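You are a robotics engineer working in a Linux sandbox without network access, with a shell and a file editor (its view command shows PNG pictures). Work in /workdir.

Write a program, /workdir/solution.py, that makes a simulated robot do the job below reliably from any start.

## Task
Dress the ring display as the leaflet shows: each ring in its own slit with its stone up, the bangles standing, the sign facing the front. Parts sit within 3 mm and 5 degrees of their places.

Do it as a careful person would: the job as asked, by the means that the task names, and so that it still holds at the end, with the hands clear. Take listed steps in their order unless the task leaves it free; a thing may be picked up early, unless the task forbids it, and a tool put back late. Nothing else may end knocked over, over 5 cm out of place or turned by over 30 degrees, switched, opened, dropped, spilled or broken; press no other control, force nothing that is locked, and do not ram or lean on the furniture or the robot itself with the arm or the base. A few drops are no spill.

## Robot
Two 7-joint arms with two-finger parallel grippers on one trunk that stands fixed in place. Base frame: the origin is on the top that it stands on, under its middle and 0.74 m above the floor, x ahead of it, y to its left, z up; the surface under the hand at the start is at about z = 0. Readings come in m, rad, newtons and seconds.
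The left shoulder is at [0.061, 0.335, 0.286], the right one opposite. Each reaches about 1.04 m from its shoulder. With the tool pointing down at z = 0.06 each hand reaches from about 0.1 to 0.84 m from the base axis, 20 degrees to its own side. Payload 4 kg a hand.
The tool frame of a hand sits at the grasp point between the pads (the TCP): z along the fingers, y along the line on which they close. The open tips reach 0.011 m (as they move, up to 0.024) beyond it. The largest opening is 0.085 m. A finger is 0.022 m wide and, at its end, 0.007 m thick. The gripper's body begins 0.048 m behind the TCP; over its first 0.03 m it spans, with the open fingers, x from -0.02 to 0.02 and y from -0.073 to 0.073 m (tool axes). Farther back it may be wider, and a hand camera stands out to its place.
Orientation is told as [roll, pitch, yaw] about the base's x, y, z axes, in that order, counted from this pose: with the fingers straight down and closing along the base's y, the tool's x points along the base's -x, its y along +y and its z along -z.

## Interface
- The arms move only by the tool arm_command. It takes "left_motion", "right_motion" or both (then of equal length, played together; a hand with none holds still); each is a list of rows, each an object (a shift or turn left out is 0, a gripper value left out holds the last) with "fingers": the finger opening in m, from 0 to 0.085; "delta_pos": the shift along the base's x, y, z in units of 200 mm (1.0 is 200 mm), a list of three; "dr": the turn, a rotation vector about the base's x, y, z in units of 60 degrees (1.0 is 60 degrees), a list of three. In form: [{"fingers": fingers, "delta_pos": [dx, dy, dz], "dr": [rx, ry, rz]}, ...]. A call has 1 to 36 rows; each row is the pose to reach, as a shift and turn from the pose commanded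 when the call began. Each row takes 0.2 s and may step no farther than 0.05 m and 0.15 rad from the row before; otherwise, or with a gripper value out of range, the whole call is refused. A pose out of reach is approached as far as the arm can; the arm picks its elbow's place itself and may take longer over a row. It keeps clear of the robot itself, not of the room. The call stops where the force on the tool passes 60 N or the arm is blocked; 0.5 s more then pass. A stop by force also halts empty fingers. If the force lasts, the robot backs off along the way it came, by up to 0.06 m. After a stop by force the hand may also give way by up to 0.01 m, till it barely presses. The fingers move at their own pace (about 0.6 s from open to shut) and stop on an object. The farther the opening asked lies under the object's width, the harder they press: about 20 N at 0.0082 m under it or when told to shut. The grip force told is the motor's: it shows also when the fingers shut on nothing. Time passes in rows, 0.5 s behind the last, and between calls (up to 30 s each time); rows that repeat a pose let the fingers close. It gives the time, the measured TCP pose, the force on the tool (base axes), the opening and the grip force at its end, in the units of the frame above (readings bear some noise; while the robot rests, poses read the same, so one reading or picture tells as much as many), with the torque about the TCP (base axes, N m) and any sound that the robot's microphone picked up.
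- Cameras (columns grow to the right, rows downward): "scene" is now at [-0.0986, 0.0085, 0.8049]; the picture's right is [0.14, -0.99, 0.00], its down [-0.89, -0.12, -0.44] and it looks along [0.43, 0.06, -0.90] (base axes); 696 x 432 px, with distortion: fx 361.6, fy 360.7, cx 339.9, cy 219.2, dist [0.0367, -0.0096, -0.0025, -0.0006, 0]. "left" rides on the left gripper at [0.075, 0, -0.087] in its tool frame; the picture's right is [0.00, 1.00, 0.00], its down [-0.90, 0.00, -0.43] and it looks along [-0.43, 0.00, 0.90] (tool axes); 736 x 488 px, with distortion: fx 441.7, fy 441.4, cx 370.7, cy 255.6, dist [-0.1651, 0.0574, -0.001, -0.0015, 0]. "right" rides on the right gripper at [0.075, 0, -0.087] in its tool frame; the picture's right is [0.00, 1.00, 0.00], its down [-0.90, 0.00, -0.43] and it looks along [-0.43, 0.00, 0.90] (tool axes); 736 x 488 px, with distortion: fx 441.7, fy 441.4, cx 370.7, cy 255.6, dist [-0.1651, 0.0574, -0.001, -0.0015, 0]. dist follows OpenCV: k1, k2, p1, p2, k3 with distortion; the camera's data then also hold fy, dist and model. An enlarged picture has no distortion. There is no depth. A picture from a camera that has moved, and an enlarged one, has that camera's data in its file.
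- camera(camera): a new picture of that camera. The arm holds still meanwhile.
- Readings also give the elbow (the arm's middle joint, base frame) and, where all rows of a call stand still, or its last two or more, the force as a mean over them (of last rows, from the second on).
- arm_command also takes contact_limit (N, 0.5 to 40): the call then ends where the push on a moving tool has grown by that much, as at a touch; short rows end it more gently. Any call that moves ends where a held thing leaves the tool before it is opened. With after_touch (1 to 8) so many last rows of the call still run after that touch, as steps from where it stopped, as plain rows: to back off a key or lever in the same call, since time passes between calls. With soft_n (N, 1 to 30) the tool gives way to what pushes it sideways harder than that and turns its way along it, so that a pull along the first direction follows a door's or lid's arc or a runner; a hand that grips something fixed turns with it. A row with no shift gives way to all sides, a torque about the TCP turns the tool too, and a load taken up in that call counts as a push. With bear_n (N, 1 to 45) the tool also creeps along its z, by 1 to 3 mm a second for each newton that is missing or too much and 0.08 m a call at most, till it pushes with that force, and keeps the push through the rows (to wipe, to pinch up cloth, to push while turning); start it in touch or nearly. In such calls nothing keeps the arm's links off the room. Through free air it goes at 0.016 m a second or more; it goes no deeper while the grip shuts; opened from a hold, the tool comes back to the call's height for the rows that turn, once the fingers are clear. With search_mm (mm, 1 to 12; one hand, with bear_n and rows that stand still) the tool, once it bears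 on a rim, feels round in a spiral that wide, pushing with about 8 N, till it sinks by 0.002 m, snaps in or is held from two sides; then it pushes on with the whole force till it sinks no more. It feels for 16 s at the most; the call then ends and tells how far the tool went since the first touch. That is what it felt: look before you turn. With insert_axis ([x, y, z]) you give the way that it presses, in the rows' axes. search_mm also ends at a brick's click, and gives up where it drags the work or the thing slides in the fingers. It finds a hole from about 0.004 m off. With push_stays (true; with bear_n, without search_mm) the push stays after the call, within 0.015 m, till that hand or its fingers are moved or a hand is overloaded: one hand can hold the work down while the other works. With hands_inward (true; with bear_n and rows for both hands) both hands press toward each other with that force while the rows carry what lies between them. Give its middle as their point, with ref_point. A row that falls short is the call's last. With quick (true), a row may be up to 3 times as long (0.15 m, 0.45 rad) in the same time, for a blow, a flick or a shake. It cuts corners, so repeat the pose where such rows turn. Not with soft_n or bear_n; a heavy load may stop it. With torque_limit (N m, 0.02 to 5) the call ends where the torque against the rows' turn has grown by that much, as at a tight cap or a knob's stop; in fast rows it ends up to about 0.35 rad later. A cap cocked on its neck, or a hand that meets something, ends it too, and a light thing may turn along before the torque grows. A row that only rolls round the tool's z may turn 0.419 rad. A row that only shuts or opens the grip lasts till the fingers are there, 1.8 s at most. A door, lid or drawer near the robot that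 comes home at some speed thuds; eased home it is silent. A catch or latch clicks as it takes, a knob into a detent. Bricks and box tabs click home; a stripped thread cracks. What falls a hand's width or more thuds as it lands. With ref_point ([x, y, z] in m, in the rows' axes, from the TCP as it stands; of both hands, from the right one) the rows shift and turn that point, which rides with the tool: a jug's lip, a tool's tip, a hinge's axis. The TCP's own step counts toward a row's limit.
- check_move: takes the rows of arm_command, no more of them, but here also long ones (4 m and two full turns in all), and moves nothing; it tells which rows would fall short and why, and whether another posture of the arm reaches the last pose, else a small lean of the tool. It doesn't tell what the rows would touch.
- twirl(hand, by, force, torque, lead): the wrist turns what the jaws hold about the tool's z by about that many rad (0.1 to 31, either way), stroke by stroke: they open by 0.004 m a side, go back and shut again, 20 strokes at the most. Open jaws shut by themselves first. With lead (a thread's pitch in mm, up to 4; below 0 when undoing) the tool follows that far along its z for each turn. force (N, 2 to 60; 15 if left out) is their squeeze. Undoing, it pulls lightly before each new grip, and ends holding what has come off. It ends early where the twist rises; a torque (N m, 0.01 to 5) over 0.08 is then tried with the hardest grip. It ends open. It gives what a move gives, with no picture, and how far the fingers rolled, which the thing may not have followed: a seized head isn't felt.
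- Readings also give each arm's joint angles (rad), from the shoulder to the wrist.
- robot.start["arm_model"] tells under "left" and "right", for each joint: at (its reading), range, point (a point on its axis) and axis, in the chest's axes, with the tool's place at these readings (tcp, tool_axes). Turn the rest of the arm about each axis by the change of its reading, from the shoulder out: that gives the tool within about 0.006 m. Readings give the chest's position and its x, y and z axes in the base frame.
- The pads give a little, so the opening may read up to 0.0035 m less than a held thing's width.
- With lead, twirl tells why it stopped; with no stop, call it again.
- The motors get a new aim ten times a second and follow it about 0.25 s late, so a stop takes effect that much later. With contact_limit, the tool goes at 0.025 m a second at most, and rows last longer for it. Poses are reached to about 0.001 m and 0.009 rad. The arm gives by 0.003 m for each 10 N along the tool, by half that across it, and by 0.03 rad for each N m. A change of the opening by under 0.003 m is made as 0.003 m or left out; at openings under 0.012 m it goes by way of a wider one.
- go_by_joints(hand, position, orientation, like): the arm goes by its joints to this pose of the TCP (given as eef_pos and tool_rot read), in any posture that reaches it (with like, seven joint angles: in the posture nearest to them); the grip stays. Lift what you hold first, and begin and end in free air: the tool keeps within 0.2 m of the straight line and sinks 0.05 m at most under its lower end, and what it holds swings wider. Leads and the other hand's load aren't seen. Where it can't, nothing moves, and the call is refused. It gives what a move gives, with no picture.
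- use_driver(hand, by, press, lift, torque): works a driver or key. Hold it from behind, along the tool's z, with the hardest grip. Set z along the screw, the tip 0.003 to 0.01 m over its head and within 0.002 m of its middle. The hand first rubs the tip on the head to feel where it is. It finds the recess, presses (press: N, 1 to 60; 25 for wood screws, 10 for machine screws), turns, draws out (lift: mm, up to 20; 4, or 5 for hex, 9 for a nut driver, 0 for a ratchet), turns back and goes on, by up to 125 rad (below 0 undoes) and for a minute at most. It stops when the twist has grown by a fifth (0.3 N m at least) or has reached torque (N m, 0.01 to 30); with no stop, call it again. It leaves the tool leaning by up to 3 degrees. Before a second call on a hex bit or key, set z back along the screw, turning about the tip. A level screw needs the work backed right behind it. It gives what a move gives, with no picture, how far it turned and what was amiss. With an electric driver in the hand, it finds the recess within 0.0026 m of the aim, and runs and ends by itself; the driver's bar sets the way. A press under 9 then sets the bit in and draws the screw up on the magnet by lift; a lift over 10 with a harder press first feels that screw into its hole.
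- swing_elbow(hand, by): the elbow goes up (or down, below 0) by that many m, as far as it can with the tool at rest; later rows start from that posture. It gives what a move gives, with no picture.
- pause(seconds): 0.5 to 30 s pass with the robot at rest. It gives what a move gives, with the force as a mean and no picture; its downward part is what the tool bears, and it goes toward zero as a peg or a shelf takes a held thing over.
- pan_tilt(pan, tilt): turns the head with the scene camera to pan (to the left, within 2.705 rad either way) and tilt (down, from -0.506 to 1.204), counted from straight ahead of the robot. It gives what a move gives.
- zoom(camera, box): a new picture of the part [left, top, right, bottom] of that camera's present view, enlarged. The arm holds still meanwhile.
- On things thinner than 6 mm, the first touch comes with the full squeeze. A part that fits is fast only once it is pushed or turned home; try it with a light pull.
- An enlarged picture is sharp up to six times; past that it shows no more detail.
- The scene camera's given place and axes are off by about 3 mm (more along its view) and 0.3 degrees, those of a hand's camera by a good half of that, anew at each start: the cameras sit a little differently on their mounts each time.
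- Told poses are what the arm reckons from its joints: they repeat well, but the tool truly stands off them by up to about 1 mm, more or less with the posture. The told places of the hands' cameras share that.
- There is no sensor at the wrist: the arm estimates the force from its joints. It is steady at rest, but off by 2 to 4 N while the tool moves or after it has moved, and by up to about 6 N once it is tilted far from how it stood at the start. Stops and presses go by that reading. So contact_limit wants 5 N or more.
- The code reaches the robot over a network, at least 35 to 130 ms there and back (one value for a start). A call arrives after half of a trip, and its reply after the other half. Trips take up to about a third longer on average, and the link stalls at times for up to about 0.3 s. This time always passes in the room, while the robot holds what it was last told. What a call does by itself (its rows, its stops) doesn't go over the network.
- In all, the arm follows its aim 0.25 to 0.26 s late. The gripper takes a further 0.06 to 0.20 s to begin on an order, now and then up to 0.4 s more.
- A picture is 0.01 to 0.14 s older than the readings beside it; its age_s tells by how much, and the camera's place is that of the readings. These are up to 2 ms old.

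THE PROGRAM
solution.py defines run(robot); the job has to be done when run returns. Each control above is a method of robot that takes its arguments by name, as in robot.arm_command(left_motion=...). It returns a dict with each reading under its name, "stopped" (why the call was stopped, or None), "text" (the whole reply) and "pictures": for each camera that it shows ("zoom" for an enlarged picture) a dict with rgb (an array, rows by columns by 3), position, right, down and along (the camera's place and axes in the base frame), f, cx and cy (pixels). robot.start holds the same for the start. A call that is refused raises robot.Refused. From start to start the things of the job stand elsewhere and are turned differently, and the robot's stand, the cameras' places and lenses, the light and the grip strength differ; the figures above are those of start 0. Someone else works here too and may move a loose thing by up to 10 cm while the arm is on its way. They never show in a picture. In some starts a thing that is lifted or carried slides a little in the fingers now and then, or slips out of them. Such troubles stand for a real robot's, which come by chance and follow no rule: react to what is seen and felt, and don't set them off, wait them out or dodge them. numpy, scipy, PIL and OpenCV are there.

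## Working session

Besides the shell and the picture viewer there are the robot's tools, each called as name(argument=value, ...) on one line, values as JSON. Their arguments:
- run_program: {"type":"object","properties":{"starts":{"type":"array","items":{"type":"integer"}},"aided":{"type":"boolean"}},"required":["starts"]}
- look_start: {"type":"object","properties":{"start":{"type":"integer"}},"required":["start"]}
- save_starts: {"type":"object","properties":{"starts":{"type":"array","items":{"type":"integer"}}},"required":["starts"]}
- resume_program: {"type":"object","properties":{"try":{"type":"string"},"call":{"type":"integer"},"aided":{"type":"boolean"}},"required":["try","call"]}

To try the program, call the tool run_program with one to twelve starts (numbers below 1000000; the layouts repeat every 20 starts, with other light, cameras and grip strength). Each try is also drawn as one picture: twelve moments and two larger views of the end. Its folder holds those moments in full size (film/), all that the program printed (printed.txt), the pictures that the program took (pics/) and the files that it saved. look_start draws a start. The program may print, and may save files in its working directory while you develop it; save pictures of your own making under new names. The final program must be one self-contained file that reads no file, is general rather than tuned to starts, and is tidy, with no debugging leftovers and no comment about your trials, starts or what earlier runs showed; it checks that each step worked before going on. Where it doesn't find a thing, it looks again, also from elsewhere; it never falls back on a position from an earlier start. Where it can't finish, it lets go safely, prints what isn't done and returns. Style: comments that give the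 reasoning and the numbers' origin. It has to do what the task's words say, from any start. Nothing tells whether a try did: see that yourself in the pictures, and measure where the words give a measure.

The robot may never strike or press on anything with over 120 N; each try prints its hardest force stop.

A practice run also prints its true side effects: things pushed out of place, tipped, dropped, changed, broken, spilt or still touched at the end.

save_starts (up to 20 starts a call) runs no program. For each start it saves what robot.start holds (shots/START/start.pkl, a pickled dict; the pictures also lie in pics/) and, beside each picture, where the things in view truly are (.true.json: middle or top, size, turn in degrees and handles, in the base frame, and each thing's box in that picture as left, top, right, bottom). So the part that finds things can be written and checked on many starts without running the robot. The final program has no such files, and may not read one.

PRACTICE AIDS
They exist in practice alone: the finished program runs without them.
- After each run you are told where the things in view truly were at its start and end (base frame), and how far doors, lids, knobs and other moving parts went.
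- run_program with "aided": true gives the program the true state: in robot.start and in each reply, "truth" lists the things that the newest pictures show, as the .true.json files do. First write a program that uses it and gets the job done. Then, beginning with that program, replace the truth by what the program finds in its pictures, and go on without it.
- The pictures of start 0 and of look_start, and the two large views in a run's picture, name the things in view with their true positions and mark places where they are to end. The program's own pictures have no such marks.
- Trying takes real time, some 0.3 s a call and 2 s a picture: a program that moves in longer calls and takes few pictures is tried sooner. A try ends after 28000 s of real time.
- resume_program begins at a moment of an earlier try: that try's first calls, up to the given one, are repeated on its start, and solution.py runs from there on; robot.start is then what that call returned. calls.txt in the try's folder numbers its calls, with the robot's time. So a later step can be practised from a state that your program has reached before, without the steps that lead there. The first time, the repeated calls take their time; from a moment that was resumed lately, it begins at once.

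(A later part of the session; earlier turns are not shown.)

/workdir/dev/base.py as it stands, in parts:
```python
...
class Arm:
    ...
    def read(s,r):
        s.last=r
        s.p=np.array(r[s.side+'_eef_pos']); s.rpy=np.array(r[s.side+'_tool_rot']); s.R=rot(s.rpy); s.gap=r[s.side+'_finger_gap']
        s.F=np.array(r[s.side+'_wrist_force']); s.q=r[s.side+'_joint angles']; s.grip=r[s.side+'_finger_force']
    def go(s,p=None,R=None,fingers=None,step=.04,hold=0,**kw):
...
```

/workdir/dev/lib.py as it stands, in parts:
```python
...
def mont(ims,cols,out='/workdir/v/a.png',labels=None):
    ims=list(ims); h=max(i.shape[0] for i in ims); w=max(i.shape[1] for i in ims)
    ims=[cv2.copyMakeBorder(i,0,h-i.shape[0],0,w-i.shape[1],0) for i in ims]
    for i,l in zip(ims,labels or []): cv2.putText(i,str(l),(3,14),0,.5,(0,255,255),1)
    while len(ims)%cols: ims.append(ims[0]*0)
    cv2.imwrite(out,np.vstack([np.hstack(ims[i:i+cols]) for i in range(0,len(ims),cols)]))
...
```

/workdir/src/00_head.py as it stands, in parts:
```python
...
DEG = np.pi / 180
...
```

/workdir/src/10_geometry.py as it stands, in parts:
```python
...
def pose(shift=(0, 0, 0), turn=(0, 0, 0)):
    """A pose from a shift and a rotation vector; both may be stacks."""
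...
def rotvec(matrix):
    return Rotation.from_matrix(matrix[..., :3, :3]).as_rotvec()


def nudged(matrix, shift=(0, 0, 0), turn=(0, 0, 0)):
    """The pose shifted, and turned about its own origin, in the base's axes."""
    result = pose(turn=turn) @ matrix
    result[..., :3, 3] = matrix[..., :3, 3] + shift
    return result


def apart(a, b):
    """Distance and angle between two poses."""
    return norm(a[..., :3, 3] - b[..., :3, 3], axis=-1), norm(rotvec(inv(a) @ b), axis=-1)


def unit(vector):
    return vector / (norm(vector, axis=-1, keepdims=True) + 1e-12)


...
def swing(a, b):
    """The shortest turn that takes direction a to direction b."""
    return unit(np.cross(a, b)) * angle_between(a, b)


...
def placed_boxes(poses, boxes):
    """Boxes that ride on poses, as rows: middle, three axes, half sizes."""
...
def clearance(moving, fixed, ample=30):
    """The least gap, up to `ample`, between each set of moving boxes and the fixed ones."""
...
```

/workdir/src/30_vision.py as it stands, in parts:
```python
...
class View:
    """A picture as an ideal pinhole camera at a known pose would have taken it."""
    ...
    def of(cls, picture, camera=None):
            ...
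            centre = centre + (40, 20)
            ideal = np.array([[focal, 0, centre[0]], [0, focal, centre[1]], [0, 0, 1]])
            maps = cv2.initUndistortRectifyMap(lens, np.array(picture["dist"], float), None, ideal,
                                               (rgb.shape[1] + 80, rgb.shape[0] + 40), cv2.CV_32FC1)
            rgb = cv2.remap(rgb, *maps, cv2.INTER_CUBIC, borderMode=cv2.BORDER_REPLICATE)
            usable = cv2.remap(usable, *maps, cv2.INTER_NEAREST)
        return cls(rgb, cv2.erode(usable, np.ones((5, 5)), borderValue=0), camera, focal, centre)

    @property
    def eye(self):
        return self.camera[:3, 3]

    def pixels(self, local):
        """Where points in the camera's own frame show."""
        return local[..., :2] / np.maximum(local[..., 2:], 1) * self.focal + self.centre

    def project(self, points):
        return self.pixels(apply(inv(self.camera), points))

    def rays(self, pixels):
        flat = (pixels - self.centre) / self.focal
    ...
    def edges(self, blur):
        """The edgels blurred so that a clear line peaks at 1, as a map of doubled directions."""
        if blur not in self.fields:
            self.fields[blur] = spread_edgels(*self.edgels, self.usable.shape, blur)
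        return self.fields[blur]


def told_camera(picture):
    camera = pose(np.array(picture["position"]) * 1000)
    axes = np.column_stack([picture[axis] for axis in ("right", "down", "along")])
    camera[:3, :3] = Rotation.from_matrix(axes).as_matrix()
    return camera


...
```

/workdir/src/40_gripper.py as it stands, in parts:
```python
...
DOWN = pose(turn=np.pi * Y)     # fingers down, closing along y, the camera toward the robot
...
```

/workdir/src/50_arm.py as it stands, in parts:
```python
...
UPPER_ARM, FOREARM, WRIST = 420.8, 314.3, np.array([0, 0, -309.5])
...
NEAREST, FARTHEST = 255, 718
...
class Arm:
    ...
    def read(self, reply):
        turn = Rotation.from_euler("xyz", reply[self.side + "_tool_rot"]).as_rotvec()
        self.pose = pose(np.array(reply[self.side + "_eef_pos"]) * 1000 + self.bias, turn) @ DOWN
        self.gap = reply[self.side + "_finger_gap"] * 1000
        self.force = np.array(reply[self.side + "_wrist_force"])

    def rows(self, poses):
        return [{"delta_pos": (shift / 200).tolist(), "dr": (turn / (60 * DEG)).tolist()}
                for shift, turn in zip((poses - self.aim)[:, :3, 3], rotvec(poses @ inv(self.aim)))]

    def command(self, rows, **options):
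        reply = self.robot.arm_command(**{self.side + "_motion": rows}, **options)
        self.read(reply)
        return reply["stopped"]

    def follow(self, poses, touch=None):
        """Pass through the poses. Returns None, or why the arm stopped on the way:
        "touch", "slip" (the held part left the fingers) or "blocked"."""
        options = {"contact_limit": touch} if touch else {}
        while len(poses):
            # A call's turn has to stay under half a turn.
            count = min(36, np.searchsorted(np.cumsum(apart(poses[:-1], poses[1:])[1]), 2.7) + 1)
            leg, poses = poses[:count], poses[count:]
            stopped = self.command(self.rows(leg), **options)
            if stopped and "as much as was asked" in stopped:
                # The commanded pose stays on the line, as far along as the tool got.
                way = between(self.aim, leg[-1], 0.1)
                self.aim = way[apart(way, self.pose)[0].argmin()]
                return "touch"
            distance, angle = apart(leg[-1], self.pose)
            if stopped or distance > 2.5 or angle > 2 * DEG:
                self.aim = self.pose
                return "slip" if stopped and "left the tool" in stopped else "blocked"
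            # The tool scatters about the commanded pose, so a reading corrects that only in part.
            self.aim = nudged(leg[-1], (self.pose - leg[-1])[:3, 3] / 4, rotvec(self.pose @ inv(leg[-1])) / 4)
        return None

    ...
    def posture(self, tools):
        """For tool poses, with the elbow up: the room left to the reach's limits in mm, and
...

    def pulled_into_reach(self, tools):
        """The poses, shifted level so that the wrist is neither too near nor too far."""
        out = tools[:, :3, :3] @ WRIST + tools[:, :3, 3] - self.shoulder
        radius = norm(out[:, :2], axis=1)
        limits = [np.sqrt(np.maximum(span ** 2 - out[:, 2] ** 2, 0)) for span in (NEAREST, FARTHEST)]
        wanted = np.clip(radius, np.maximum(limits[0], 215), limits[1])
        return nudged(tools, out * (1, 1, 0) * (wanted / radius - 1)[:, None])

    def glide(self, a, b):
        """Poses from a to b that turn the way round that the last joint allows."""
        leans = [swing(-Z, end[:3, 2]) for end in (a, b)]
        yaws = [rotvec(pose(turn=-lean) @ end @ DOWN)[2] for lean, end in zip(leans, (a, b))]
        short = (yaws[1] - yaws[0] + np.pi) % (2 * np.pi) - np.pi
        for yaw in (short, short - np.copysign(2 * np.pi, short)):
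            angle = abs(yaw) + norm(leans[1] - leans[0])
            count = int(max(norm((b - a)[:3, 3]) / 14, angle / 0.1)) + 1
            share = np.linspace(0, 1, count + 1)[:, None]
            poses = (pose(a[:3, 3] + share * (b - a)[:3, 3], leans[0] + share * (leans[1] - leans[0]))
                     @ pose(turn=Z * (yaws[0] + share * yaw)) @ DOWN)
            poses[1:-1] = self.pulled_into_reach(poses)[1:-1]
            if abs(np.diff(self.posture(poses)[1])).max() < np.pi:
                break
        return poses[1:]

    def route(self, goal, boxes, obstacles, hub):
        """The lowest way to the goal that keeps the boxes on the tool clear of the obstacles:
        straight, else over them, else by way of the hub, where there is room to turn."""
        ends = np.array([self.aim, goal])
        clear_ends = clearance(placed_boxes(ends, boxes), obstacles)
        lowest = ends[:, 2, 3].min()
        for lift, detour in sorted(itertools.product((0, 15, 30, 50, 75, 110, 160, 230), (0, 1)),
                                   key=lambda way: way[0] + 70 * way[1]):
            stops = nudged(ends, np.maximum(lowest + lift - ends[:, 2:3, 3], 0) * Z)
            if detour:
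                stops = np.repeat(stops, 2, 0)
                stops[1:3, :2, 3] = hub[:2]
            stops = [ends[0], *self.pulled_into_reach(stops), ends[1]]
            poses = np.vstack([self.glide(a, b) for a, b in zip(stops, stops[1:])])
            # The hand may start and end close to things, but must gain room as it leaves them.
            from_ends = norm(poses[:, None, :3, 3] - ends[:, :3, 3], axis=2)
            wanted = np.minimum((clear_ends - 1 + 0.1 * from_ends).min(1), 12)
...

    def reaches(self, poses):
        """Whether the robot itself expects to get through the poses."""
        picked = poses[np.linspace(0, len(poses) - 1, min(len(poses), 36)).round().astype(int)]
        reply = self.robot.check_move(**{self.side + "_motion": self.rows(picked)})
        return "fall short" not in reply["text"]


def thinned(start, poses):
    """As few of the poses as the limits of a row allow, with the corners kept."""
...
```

run_program(starts=[24,25,29,31,34,38], aided=true)

```text
start 24: the program ran to its end; ended at 45 s after 61 calls; force stops 0; side effects: none; picture: runs/010_start24/film.png
truly, at the start (base frame, m): empty ring frame middle [0.23, 0.09, 0.019], turned -90.0 degrees; slotted ring pad middle [0.382, 0.096, 0.018], turned -15.0 degrees; empty ring frame middle [0.182, 0.211, 0.019], turned 42.0 degrees; slotted ring pad middle [0.339, 0.245, 0.018], turned 30.0 degrees; pink cocktail ring middle [0.154, -0.301, 0.004], turned 165.0 degrees; blue cocktail ring middle [0.191, -0.35, 0.029], turned -90.0 degrees; slotted bangle block middle [0.35, -0.41, 0.022], turned -90.0 degrees; round gold display bangle middle [0.369, -0.305, 0.045], turned -90.0 degrees; round silver display bangle middle [0.331,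 -0.305, 0.045], turned -90.0 degrees; new season sign middle [0.385, -0.06, 0.047], turned -90.0 degrees; pink polishing cloth middle [0.341, -0.584, 0.039], its own corners [[0.388, -0.507, 0.016], [0.348, -0.57, 0.005], [0.377, -0.686, 0.063], [0.296, -0.541, 0.041]], 23% lying open; cloth basket middle [0.423, -0.6, 0.04], turned -90.0 degrees; purple display cloth middle [0.487, -0.648, 0.034], its own corners [[0.516, -0.558, 0.006], [0.478, -0.63, 0.005], [0.522, -0.701, 0.094], [0.504, -0.62, 0.04]], 16% lying open; ring display leaflet middle [0.557, -0.175, 0.133], turned -86.0 degrees; yellow dusting cloth middle [0.353, -0.683, 0.045], its own corners [[0.391, -0.609, 0.005], [0.348, -0.668, 0.005], [0.348, -0.722, 0.003], [0.298, -0.733, 0.05]], 18% lying open; display deck middle [0.268, -0.1, 0.023], turned -90.0 degrees
truly, at the end (base frame, m): empty ring frame middle [0.23, 0.09, 0.019], turned -90.0 degrees; slotted ring pad middle [0.382, 0.096, 0.018], turned -15.0 degrees; empty ring frame middle [0.182, 0.211, 0.019], turned 42.0 degrees; slotted ring pad middle [0.339, 0.245, 0.018], turned 30.0 degrees; white pearl cocktail ring middle [0.219, -0.35, 0.03], turned -90.0 degrees; pink cocktail ring middle [0.154, -0.301, 0.004], turned 165.0 degrees; red cocktail ring middle [0.275, -0.35, 0.029], turned -90.0 degrees; orange cocktail ring middle [0.247, -0.285, 0.029], turned -90.0 degrees; blue cocktail ring middle [0.191, -0.35, 0.029], turned -90.0 degrees; green cocktail ring middle [0.275, -0.285, 0.029], turned -90.0 degrees; purple cocktail ring middle [0.247, -0.35, 0.029], turned -90.0 degrees; black cocktail ring middle [0.219, -0.285, 0.029], turned -90.0 degrees; slotted bangle block middle [0.35, -0.41, 0.022], turned -90.0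 degrees; round gold display bangle middle [0.369, -0.305, 0.045], turned -90.0 degrees; round silver display bangle middle [0.331, -0.305, 0.045], turned -90.0 degrees; new season sign middle [0.385, -0.06, 0.047], turned -90.0 degrees
left (36, None) (array([54.2]), array([2.5]))
right (7, None) (array([54.8]), array([0.6]))
no route (210, -250, 110)

start 25: the program ran to its end; ended at 51 s after 50 calls; force stops 0; side effects: none; picture: runs/010_start25/film.png
truly, at the start (base frame, m): empty ring frame middle [0.23, 0.19, 0.019], turned -90.0 degrees; slotted ring pad middle [0.348, 0.19, 0.018], turned -90.0 degrees; empty ring frame middle [0.416, 0.345, 0.017], turned 79.0 degrees; slotted ring pad middle [0.263, 0.27, 0.018], turned -127.0 degrees; white pearl cocktail ring middle [0.219, -0.25, 0.03], turned -90.0 degrees; pink cocktail ring middle [0.191, -0.185, 0.029], turned -90.0 degrees; red cocktail ring middle [0.275, -0.25, 0.029], turned -90.0 degrees; orange cocktail ring middle [0.247, -0.185, 0.029], turned -90.0 degrees; blue cocktail ring middle [0.19, -0.319, 0.013], turned -131.0 degrees; green cocktail ring middle [0.275, -0.185, 0.029], turned -90.0 degrees; purple cocktail ring middle [0.247, -0.25, 0.029], turned -90.0 degrees; black cocktail ring middle [0.219, -0.185, 0.029], turned -90.0 degrees; slotted bangle block middle [0.369, -0.324, 0.022], turned 159.0 degrees; round gold display bangle middle [0.369, -0.205, 0.045], turned -90.0 degrees; round silver display bangle middle [0.331, -0.205, 0.045], turned -90.0 degrees; new season sign middle [0.385, 0.04, 0.047], turned -90.0 degrees
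truly, at the end (base frame, m): empty ring frame middle [0.23, 0.19, 0.019], turned -90.0 degrees; slotted ring pad middle [0.348, 0.19, 0.018], turned -90.0 degrees; empty ring frame middle [0.416, 0.345, 0.017], turned 79.0 degrees; slotted ring pad middle [0.263, 0.27, 0.018], turned -127.0 degrees; white pearl cocktail ring middle [0.219, -0.25, 0.03], turned -90.0 degrees; pink cocktail ring middle [0.191, -0.185, 0.029], turned -90.0 degrees; red cocktail ring middle [0.275, -0.25, 0.029], turned -90.0 degrees; orange cocktail ring middle [0.247, -0.185, 0.029], turned -90.0 degrees; blue cocktail ring middle [0.19, -0.319, 0.013], turned -131.0 degrees; green cocktail ring middle [0.275, -0.185, 0.029], turned -90.0 degrees; purple cocktail ring middle [0.247, -0.25, 0.029], turned -90.0 degrees; black cocktail ring middle [0.219, -0.185, 0.029], turned -90.0 degrees; slotted bangle block middle [0.369, -0.324, 0.022], turned 159.0 degrees; round gold display bangle middle [0.369, -0.205, 0.045], turned -90.0 degrees; round silver display bangle middle [0.331, -0.205, 0.045], turned -90.0 degrees; new season sign middle [0.385, 0.04, 0.047], turned -90.0 degrees
left (34, None) (array([54.]), array([2.5]))
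right (9, None) (array([54.7]), array([0.6]))

start 29: the program ran to its end; ended at 33 s after 105 calls; force stops 0; side effects: none; picture: runs/010_start29/film.png
truly, at the start (base frame, m): empty ring frame middle [0.241, 0.077, 0.019], turned -98.0 degrees; slotted ring pad middle [0.33, 0.104, 0.018], turned 176.0 degrees; empty ring frame middle [0.136, 0.201, 0.019], turned 89.0 degrees; slotted ring pad middle [0.238, 0.274, 0.015], turned -29.0 degrees; white pearl cocktail ring middle [0.169, -0.35, 0.03], turned -90.0 degrees; pink cocktail ring middle [0.141, -0.285, 0.029], turned -90.0 degrees; red cocktail ring middle [0.225, -0.35, 0.029], turned -90.0 degrees; orange cocktail ring middle [0.197, -0.285, 0.029], turned -90.0 degrees; blue cocktail ring middle [0.141, -0.35, 0.029], turned -90.0 degrees; green cocktail ring middle [0.225, -0.285, 0.029], turned -90.0 degrees; purple cocktail ring middle [0.197, -0.35, 0.029], turned -90.0 degrees; black cocktail ring middle [0.169, -0.285, 0.029], turned -90.0 degrees; slotted bangle block middle [0.345, -0.395, 0.022], turned -7.0 degrees; round gold display bangle middle [0.319, -0.305, 0.045], turned -90.0 degrees; round silver display bangle middle [0.281, -0.305, 0.045], turned -90.0 degrees; new season sign middle [0.335, -0.06, 0.047], turned -90.0 degrees
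truly, at the end (base frame, m): empty ring frame middle [0.241, 0.077, 0.019], turned -98.0 degrees; slotted ring pad middle [0.33, 0.104, 0.018], turned 176.0 degrees; empty ring frame middle [0.136, 0.201, 0.019], turned 89.0 degrees; slotted ring pad middle [0.238, 0.274, 0.015], turned -29.0 degrees; white pearl cocktail ring middle [0.169, -0.35, 0.03], turned -90.0 degrees; pink cocktail ring middle [0.141, -0.285, 0.029], turned -90.0 degrees; red cocktail ring middle [0.225, -0.35, 0.029], turned -90.0 degrees; orange cocktail ring middle [0.197, -0.285, 0.029], turned -90.0 degrees; blue cocktail ring middle [0.141, -0.35, 0.029], turned -90.0 degrees; green cocktail ring middle [0.225, -0.285, 0.029], turned -90.0 degrees; purple cocktail ring middle [0.197, -0.35, 0.029], turned -90.0 degrees; black cocktail ring middle [0.169, -0.285, 0.029], turned -90.0 degrees; slotted bangle block middle [0.345, -0.395, 0.022], turned -7.0 degrees; round gold display bangle middle [0.319, -0.305, 0.045], turned -90.0 degrees; round silver display bangle middle [0.281, -0.305, 0.045], turned -90.0 degrees; new season sign middle [0.335, -0.06, 0.047], turned -90.0 degrees
left (42, None) (array([54.5]), array([2.5]))
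right (6, None) (array([54.2]), array([0.6]))
no route (300, 20, 110)
no route (300, 20, 70)
no route (233, -185, 110)
no route (233, -185, 75)
no route (210, -250, 110)

start 31: the program ran to its end; ended at 30 s after 97 calls; force stops 0; side effects: none; picture: runs/010_start31/film.png
truly, at the start (base frame, m): empty ring frame middle [0.176, 0.242, 0.019], turned 145.0 degrees; slotted ring pad middle [0.414, 0.228, 0.017], turned -24.0 degrees; empty ring frame middle [0.43, 0.369, 0.016], turned 64.0 degrees; slotted ring pad middle [0.27, 0.414, 0.016], turned -21.0 degrees; white pearl cocktail ring middle [0.219, -0.2, 0.03], turned -90.0 degrees; pink cocktail ring middle [0.191, -0.135, 0.029], turned -90.0 degrees; red cocktail ring middle [0.275, -0.2, 0.029], turned -90.0 degrees; orange cocktail ring middle [0.247, -0.135, 0.029], turned -90.0 degrees; blue cocktail ring middle [0.191, -0.2, 0.029], turned -90.0 degrees; green cocktail ring middle [0.275, -0.135, 0.029], turned -90.0 degrees; purple cocktail ring middle [0.247, -0.2, 0.029], turned -90.0 degrees; black cocktail ring middle [0.219, -0.135, 0.029], turned -90.0 degrees; slotted bangle block middle [0.42, -0.237, 0.02], turned 77.0 degrees; round gold display bangle middle [0.369, -0.155, 0.045], turned -90.0 degrees; round silver display bangle middle [0.331, -0.155, 0.045], turned -90.0 degrees; new season sign middle [0.385, 0.09, 0.047], turned -90.0 degrees
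truly, at the end (base frame, m): empty ring frame middle [0.176, 0.242, 0.019], turned 145.0 degrees; slotted ring pad middle [0.414, 0.228, 0.017], turned -24.0 degrees; empty ring frame middle [0.43, 0.369, 0.016], turned 64.0 degrees; slotted ring pad middle [0.27, 0.414, 0.016], turned -21.0 degrees; white pearl cocktail ring middle [0.219, -0.2, 0.03], turned -90.0 degrees; pink cocktail ring middle [0.191, -0.135, 0.029], turned -90.0 degrees; red cocktail ring middle [0.275, -0.2, 0.029], turned -90.0 degrees; orange cocktail ring middle [0.247, -0.135, 0.029], turned -90.0 degrees; blue cocktail ring middle [0.191, -0.2, 0.029], turned -90.0 degrees; green cocktail ring middle [0.275, -0.135, 0.029], turned -90.0 degrees; purple cocktail ring middle [0.247, -0.2, 0.029], turned -90.0 degrees; black cocktail ring middle [0.219, -0.135, 0.029], turned -90.0 degrees; slotted bangle block middle [0.42, -0.237, 0.02], turned 77.0 degrees; round gold display bangle middle [0.369, -0.155, 0.045], turned -90.0 degrees; round silver display bangle middle [0.331, -0.155, 0.045], turned -90.0 degrees; new season sign middle [0.385, 0.09, 0.047], turned -90.0 degrees
left None (array([143.2]), array([0.3]))
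right None (array([130.7]), array([5.7]))
no route (210, -250, 110)
no route (350, -205, 130)

start 34: the program ran to its end; ended at 54 s after 62 calls; force stops 0; side effects: none; picture: runs/010_start34/film.png
truly, at the start (base frame, m): empty ring frame middle [0.16, 0.179, 0.017], turned 91.0 degrees; slotted ring pad middle [0.359, 0.219, 0.018], turned -68.0 degrees; empty ring frame middle [0.241, 0.263, 0.019], turned -67.0 degrees; slotted ring pad middle [0.422, 0.327, 0.016], turned -80.0 degrees; white pearl cocktail ring middle [0.219, -0.25, 0.03], turned -90.0 degrees; pink cocktail ring middle [0.191, -0.185, 0.029], turned -90.0 degrees; red cocktail ring middle [0.275, -0.25, 0.029], turned -90.0 degrees; orange cocktail ring middle [0.247, -0.185, 0.029], turned -90.0 degrees; blue cocktail ring middle [0.191, -0.25, 0.029], turned -90.0 degrees; green cocktail ring middle [0.301, -0.2, 0.021], turned -76.0 degrees; purple cocktail ring middle [0.247, -0.25, 0.029], turned -90.0 degrees; black cocktail ring middle [0.219, -0.185, 0.029], turned -90.0 degrees; slotted bangle block middle [0.393, -0.338, 0.022], turned -91.0 degrees; round gold display bangle middle [0.369, -0.205, 0.045], turned -90.0 degrees; round silver display bangle middle [0.331, -0.205, 0.045], turned -90.0 degrees; new season sign middle [0.385, 0.04, 0.047], turned -90.0 degrees
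truly, at the end (base frame, m): empty ring frame middle [0.16, 0.179, 0.017], turned 91.0 degrees; slotted ring pad middle [0.359, 0.219, 0.018], turned -68.0 degrees; empty ring frame middle [0.241, 0.263, 0.019], turned -67.0 degrees; slotted ring pad middle [0.422, 0.327, 0.016], turned -80.0 degrees; white pearl cocktail ring middle [0.219, -0.25, 0.03], turned -90.0 degrees; pink cocktail ring middle [0.191, -0.185, 0.029], turned -90.0 degrees; red cocktail ring middle [0.275, -0.25, 0.029], turned -90.0 degrees; orange cocktail ring middle [0.247, -0.185, 0.029], turned -90.0 degrees; blue cocktail ring middle [0.191, -0.25, 0.029], turned -90.0 degrees; green cocktail ring middle [0.301, -0.2, 0.021], turned -76.0 degrees; purple cocktail ring middle [0.247, -0.25, 0.029], turned -90.0 degrees; black cocktail ring middle [0.219, -0.185, 0.029], turned -90.0 degrees; slotted bangle block middle [0.393, -0.338, 0.022], turned -91.0 degrees; round gold display bangle middle [0.369, -0.205, 0.045], turned -90.0 degrees; round silver display bangle middle [0.331, -0.205, 0.045], turned -90.0 degrees; new season sign middle [0.385, 0.04, 0.047], turned -90.0 degrees
left (32, None) (array([53.9]), array([2.5]))
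right (32, None) (array([54.7]), array([3.8]))
no route (210, -250, 110)

start 38: the program ran to its end; ended at 48 s after 76 calls; force stops 0; side effects: none; picture: runs/010_start38/film.png
truly, at the start (base frame, m): empty ring frame middle [0.23, 0.19, 0.019], turned -90.0 degrees; slotted ring pad middle [0.422, -0.079, 0.015], turned -174.0 degrees; empty ring frame middle [0.208, 0.301, 0.019], turned -170.0 degrees; slotted ring pad middle [0.323, 0.318, 0.018], turned 125.0 degrees; white pearl cocktail ring middle [0.219, -0.25, 0.03], turned -90.0 degrees; pink cocktail ring middle [0.191, -0.185, 0.029], turned -90.0 degrees; red cocktail ring middle [0.275, -0.25, 0.029], turned -90.0 degrees; orange cocktail ring middle [0.247, -0.185, 0.029], turned -90.0 degrees; blue cocktail ring middle [0.191, -0.25, 0.029], turned -90.0 degrees; green cocktail ring middle [0.275, -0.185, 0.029], turned -90.0 degrees; purple cocktail ring middle [0.247, -0.25, 0.029], turned -90.0 degrees; black cocktail ring middle [0.219, -0.185, 0.029], turned -90.0 degrees; slotted bangle block middle [0.386, -0.311, 0.022], turned 159.0 degrees; round gold display bangle middle [0.369, -0.205, 0.045], turned -90.0 degrees; round silver display bangle middle [0.331, -0.205, 0.045], turned -90.0 degrees; new season sign middle [0.385, 0.04, 0.047], turned -90.0 degrees
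truly, at the end (base frame, m): empty ring frame middle [0.23, 0.19, 0.019], turned -90.0 degrees; slotted ring pad middle [0.422, -0.079, 0.015], turned -174.0 degrees; empty ring frame middle [0.208, 0.301, 0.019], turned -170.0 degrees; slotted ring pad middle [0.323, 0.318, 0.018], turned 125.0 degrees; white pearl cocktail ring middle [0.219, -0.25, 0.03], turned -90.0 degrees; pink cocktail ring middle [0.191, -0.185, 0.029], turned -90.0 degrees; red cocktail ring middle [0.275, -0.25, 0.029], turned -90.0 degrees; orange cocktail ring middle [0.247, -0.185, 0.029], turned -90.0 degrees; blue cocktail ring middle [0.191, -0.25, 0.029], turned -90.0 degrees; green cocktail ring middle [0.275, -0.185, 0.029], turned -90.0 degrees; purple cocktail ring middle [0.247, -0.25, 0.029], turned -90.0 degrees; black cocktail ring middle [0.219, -0.185, 0.029], turned -90.0 degrees; slotted bangle block middle [0.386, -0.311, 0.022], turned 159.0 degrees; round gold display bangle middle [0.369, -0.205, 0.045], turned -90.0 degrees; round silver display bangle middle [0.331, -0.205, 0.045], turned -90.0 degrees; new season sign middle [0.385, 0.04, 0.047], turned -90.0 degrees
left (33, None) (array([53.8]), array([2.5]))
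right None (array([129.6]), array([5.9]))
no route (350, -205, 130)
```

```bash
cd /workdir; cat >> dev/lib.py <<'E'
def load(run):
    L=pickle.load(open(glob.glob(f'/workdir/runs/{run}/log.pkl')[0],'rb'))
    for n,k,r in L[1:]:
        if isinstance(r,dict):
            for p in r['pictures'].values(): p['rgb']=cv2.imdecode(p['rgb'],1)
    return L
E
cat > dev/t3.py <<'E'
from lib import *
import re,collections
for s in (24,29,31,38):
    L=load(f'010_start{s}'); rb=types.SimpleNamespace(start=L[0][2]); A={k:Arm(rb,k) for k in ('left','right')}; last=''
    print('---',s)
    for i,(n,k,r) in enumerate(L):
        if n=='check_move' and 'fall short' in r['text']:
            t=re.sub(r'\s+',' ',r['text'])[:330]
            if last!='cm': print(i,len(list(k.values())[0]),t)
            last='cm'
        if n=='arm_command' and len(list(k.values())[0])>1:
            side=list(k)[0][:-7]; a=A[side]; a.read(r); last=''
            print(i,side,a.pose[:3,3].round(),'twist %.2f'%a.posture(a.pose[None])[1][0],'pi-q7 %.2f'%(np.pi-r[side+'_joint angles'][6]),np.array(r[side+'_joint angles']))
E
cd dev; python t3.py
```

```text
--- 24
2 left [270. 397. 425.] twist 2.40 pi-q7 2.48 [-0.03 -0.24  0.2   1.68  0.05  1.69  0.66]
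3 left [240. 454. 450.] twist 2.54 pi-q7 2.67 [-0.17 -0.24  0.3   1.59  0.07  1.77  0.47]
5 right [ 240. -455.  450.] twist 0.61 pi-q7 5.93 [ 0.15 -0.28  0.49  1.6   0.14  1.78 -2.79]
18 left [287.  36. 184.] twist 1.60 pi-q7 1.77 [ 0.59  0.34 -0.41  1.92  0.17  0.92  1.37]
19 left [300. -80. 110.] twist 1.04 pi-q7 1.38 [ 0.73  0.67 -0.49  1.68  0.39  0.88  1.77]
27 left [ 233. -285.  110.] twist 1.30 pi-q7 1.50 [ 1.13  1.   -0.44  0.95  0.39  1.25  1.64]
34 32 left hand would fall short: row 32 (row 32: joint 7 at its end (1 is at the shoulder); short by 0.001 m and 1.553 rad; another posture of the arm reaches the last pose)
51 left [ 350. -305.  130.] twist 2.72 pi-q7 2.75 [ 1.11  1.15 -0.15  0.48  0.13  1.51  0.39]
55 left [383. -60. 140.] twist 2.46 pi-q7 2.57 [ 0.75  0.64 -0.2   1.54  0.15  0.97  0.57]
59 left [383. -60. 140.] twist 0.87 pi-q7 1.23 [ 0.52  0.71 -0.6   1.53  0.43  1.03  1.92]
--- 29
2 left [283. 387. 433.] twist 2.44 pi-q7 2.55 [ 0.18 -0.21  0.32  1.63  0.07  1.72  0.59]
3 left [239. 456. 450.] twist 2.53 pi-q7 2.73 [ 0.03 -0.26  0.43  1.6   0.11  1.78  0.41]
5 right [ 239. -455.  450.] twist 0.61 pi-q7 5.94 [ 0.19 -0.28  0.52  1.6   0.14  1.79 -2.8 ]
17 36 left hand would fall short: row 36 (row 36: the arm would meet the robot's body; short by 0.001 m and 0.384 rad; another posture of the arm reaches the last pose)
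95 left [ 300. -305.  130.] twist 2.78 pi-q7 2.93 [ 1.08  1.11 -0.46  0.64  0.41  1.45  0.21]
99 left [333. -60. 140.] twist 2.53 pi-q7 2.85 [ 0.62  0.63 -0.53  1.64  0.37  0.96  0.29]
103 left [334. -60. 140.] twist 0.95 pi-q7 1.54 [ 0.41  0.78 -0.95  1.63  0.69  1.1   1.6 ]
--- 31
1 32 left hand would fall short: row 32 (row 32: joint 6, 7 at its end (1 is at the shoulder); short by 0.005 m and 2.705 rad; another posture of the arm reaches the last pose)
45 left [300.  70. 110.] twist 0.83 pi-q7 1.65 [ 0.09  0.69 -1.09  2.07  0.81  0.9   1.49]
53 left [ 233. -135.  110.] twist 1.22 pi-q7 1.85 [ 0.68  0.89 -0.97  1.59  0.8   1.11  1.29]
60 32 left hand would fall short: row 32 (row 32: joint 7 at its end (1 is at the shoulder); short by 0.001 m and 1.082 rad; another posture of the arm reaches the last pose)
91 left [383.  90. 140.] twist 2.21 pi-q7 2.64 [ 0.14  0.54 -0.7   1.89  0.45  0.87  0.5 ]
95 left [383.  90. 140.] twist 0.64 pi-q7 1.40 [-0.09  0.75 -1.16  1.88  0.79  1.06  1.74]
--- 38
2 left [266. 411. 429.] twist 2.39 pi-q7 2.42 [-0.26 -0.22  0.08  1.66  0.02  1.71  0.72]
3 left [240. 455. 450.] twist 2.53 pi-q7 2.60 [-0.37 -0.22  0.17  1.59  0.04  1.77  0.55]
4 32 right hand would fall short: row 32 (row 32: joint 6, 7 at its end (1 is at the shoulder); short by 0.005 m and 2.705 rad; another posture of the arm reaches the last pose)
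32 left [292.  74. 152.] twist 1.22 pi-q7 1.46 [ 0.45  0.35 -0.48  2.05  0.22  0.79  1.68]
33 left [300.  19. 110.] twist 0.91 pi-q7 1.28 [ 0.53  0.54 -0.53  1.96  0.39  0.75  1.86]
41 left [ 233. -185.  110.] twist 1.25 pi-q7 1.55 [ 0.97  0.8  -0.49  1.42  0.41  1.02  1.59]
49 left [ 213. -242.  105.] twist 4.05 pi-q7 3.91 [ 1.43  0.85  0.24  1.22 -0.21  1.09 -0.77]
50 left [ 210. -249.  111.] twist 4.45 pi-q7 4.27 [ 1.48  0.87  0.34  1.19 -0.28  1.12 -1.13]
53 16 left hand would fall short: row 7, 8, 9, 10, 11, 12, 13, 14, 15, 16 (row 7: the arm would meet the other arm; short by 0.01 m and 0.105 rad; no clear posture reaches the last pose from here; it does with the tool turned by [-0.192, -0.192, 0.0] rad about the base axes)
70 left [384.  40. 140.] twist 2.30 pi-q7 2.34 [ 0.68  0.49 -0.07  1.8   0.04  0.84  0.8 ]
74 left [384.  41. 139.] twist 0.73 pi-q7 1.02 [ 0.4   0.55 -0.47  1.79  0.31  0.88  2.13]
```

```bash
cd /workdir; python - <<'E'
s=open('src/50_arm.py').read()
s=s.replace('''        self.force = np.array(reply[self.side + "_wrist_force"])
''','''        self.force = np.array(reply[self.side + "_wrist_force"])
        self.twist = np.pi - reply[self.side + "_joint angles"][6]
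''')
s=s.replace('''        return [{"delta_pos": (shift / 200).tolist(), "dr": (turn / (60 * DEG)).tolist()}
                for shift, turn in zip((poses - self.aim)[:, :3, 3], rotvec(poses @ inv(self.aim)))]
''','''        rows, last = [], np.zeros(3)
        for shift, turn in zip((poses - self.aim)[:, :3, 3], rotvec(poses @ inv(self.aim))):
            # A turn has to count on past half a circle, not jump to the other sense.
            last = min(turn, turn - 2 * np.pi * unit(turn), key=lambda option: norm(option - last))
            rows.append({"delta_pos": (shift / 200).tolist(), "dr": (last / (60 * DEG)).tolist()})
        return rows
''')
s=s.replace('''            # A call's turn has to stay under half a turn.
            count = min(36, np.searchsorted(np.cumsum(apart(poses[:-1], poses[1:])[1]), 2.7) + 1)
            leg, poses = poses[:count], poses[count:]
''','''            leg, poses = poses[:36], poses[36:]
''')
a=s.index('    def pulled_into_reach'); b=s.index('    def reaches')
s=s[:a]+'''    def pulled_into_reach(self, tools):
        """A path's poses, shifted level so that the wrist is neither too near nor too far."""
        out = tools[:, :3, :3] @ WRIST + tools[:, :3, 3] - self.shoulder
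        radius, span = norm(out[:, :2], axis=1), norm(out, axis=1)
        near, far = (np.sqrt(np.maximum(limit ** 2 - out[:, 2] ** 2, 0))
                     for limit in (min(NEAREST, *span[[0, -1]]), max(FARTHEST, *span[[0, -1]])))
        # Close over the shoulder the first joint would have to whip round.
        wanted = np.clip(radius, np.maximum(near, min(215, *radius[[0, -1]])), far)
        return nudged(tools, out * (1, 1, 0) * (wanted / radius - 1)[:, None])

    def path(self, stops, goal):
        """Poses through the stops (x, y, z and the share of the turn made by then), turning
        to the goal the way round that the last joint allows."""
        leans = [swing(-Z, end[:3, 2]) for end in (self.aim, goal)]
        yaws = [rotvec(pose(turn=-lean) @ end @ DOWN)[2] for lean, end in zip(leans, (self.aim, goal))]

        def poses_for(yaw):
            angle = abs(yaw) + norm(leans[1] - leans[0])
            legs = [np.linspace(a, b, int(max(norm(b[:3] - a[:3]) / 14, angle * (b - a)[3] / 0.06)) + 1, False)
                    for a, b in zip(stops, stops[1:])]
            places, share = np.split(np.vstack(legs + [stops[-1]]), [3], axis=1)
            return self.pulled_into_reach(pose(places, leans[0] + share * (leans[1] - leans[0]))
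                                          @ pose(turn=Z * (yaws[0] + share * yaw)) @ DOWN)

        short = (yaws[1] - yaws[0] + np.pi) % (2 * np.pi) - np.pi
        twist = np.unwrap(self.posture(poses_for(short))[1])
        twist += 2 * np.pi * round((self.twist - twist[0]) / (2 * np.pi))
        return poses_for(short - 2 * np.pi * np.floor(twist[-1] / (2 * np.pi)))[1:]

    def route(self, goal, boxes, obstacles, hub):
        """The lowest way to the goal that keeps the boxes on the tool clear of the obstacles:
        straight, else over them, else by way of the hub, where there is room to turn."""
        ends = np.array([self.aim, goal])
        clear_ends = clearance(placed_boxes(ends, boxes), obstacles)
        start, end = ends[:, :3, 3]
        for lift, detour in sorted(itertools.product((0, 15, 30, 50, 75, 110, 160, 230), (False, True)),
                                   key=lambda way: way[0] + 70 * way[1]):
            first, last = np.maximum((start[2], end[2]), min(start[2], end[2]) + lift)
            middle = [(*hub[:2], first, 0), (*hub[:2], last, 1)] if detour else []
            poses = self.path(np.array([(*start, 0), (*start[:2], first, 0), *middle,
                                        (*end[:2], last, 1), (*end, 1)]), goal)
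            # The hand may start and end close to things, but must gain room as it leaves them.
            from_ends = norm(poses[:, None, :3, 3] - ends[:, :3, 3], axis=2)
            wanted = np.minimum((clear_ends - 1 + 0.1 * from_ends).min(1), 12)
            if (clearance(placed_boxes(poses, boxes), obstacles) >= wanted).all():
                poses = thinned(self.aim, poses)
                if self.reaches(poses):
                    return poses
        return None

'''+s[b:]
open('src/50_arm.py','w').write(s)

s=open('src/30_vision.py').read()
s=s.replace('''def told_camera(picture):''','''def overhead(views, area, z, grain):
    """One view, looking straight down with `grain` mm a pixel, of the area (x0, y0, x1, y1)
    at height z, put together from views that were all taken from the same place."""
    eye = views[0].eye
    width, height = int((area[3] - area[1]) / grain), int((area[2] - area[0]) / grain)
    camera = pose(eye)
    camera[:3, :3] = np.column_stack([-Y, -X, -Z])
    whole = View(None, None, camera, (eye[2] - z) / grain, (np.array(area[:1:-1]) - eye[1::-1]) / grain)
    total, weights = np.zeros((height, width, 3), np.float32), np.zeros((height, width, 1), np.float32)
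    for view in views:
        warp = view.lens @ view.camera[:3, :3].T @ camera[:3, :3] @ inv(whole.lens)
        # Each fades out toward its rim, so that unlike exposures leave no seam.
        fade = cv2.distanceTransform(view.usable, cv2.DIST_L2, 3).clip(0, 40) ** 2
        rgb, fade = (cv2.warpPerspective(image, warp, (width, height), flags=how | cv2.WARP_INVERSE_MAP)
                     for image, how in ((view.rgb, cv2.INTER_CUBIC), (fade, cv2.INTER_LINEAR)))
        total += rgb * fade[..., None]
        weights += fade[..., None]
    whole.rgb = (total / np.maximum(weights, 1e-3)).round().astype(np.uint8)
    whole.usable = cv2.erode((weights[..., 0] > 4).astype(np.uint8), np.ones((5, 5)), borderValue=0)
    return whole


def told_camera(picture):''')
s=s.replace('''    def pixels(self, local):''','''    @property
    def lens(self):
        return np.array([[self.focal, 0, self.centre[0]], [0, self.focal, self.centre[1]], [0, 0, 1]])

    def pixels(self, local):''')
open('src/30_vision.py','w').write(s)
E
cat > dev/t4.py <<'E'
from lib import *
ims=[]
for s in (24,29,34):
    L=load(f'010_start{s}'); Zs=[r['pictures']['zoom'] for n,k,r in L if n=='zoom']
    print([(z['rgb'].shape[:2],round(z['f'])) for z in Zs])
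    t=time.time(); v=overhead([View.of(z) for z in Zs[1:]],(50,-650,550,520),20,.7); print(time.time()-t,v.rgb.shape); t=time.time(); e=v.edges(1); print(time.time()-t)
    ims.append(v.rgb[...,::-1].copy())
    if s==29: ims.append(np.repeat((norm(e,axis=2)*200).clip(0,255).astype(np.uint8)[...,None],3,2))
mont(ims[:3],1)
E
cd dev; python t4.py
```

```text
[((434, 696), 743), ((434, 696), 1489), ((434, 696), 1482), ((434, 696), 1482), ((434, 696), 1485), ((434, 696), 1794), ((434, 696), 1794), ((434, 696), 1826), ((434, 696), 1822)]
0.15730929374694824 (714, 1671, 3)
0.15659213066101074
[((434, 696), 744), ((434, 696), 1490), ((434, 696), 1468), ((434, 696), 1483), ((434, 696), 1485), ((434, 696), 1790), ((434, 696), 1814), ((434, 696), 1818), ((434, 696), 1813)]
0.1245431900024414 (714, 1671, 3)
0.16224193572998047
[((434, 696), 744), ((434, 696), 1487), ((434, 696), 1480), ((434, 696), 1480), ((434, 696), 1483), ((434, 696), 1808), ((434, 696), 1810), ((434, 696), 1816), ((434, 696), 1808)]
0.1251072883605957 (714, 1671, 3)
0.1481015682220459
```

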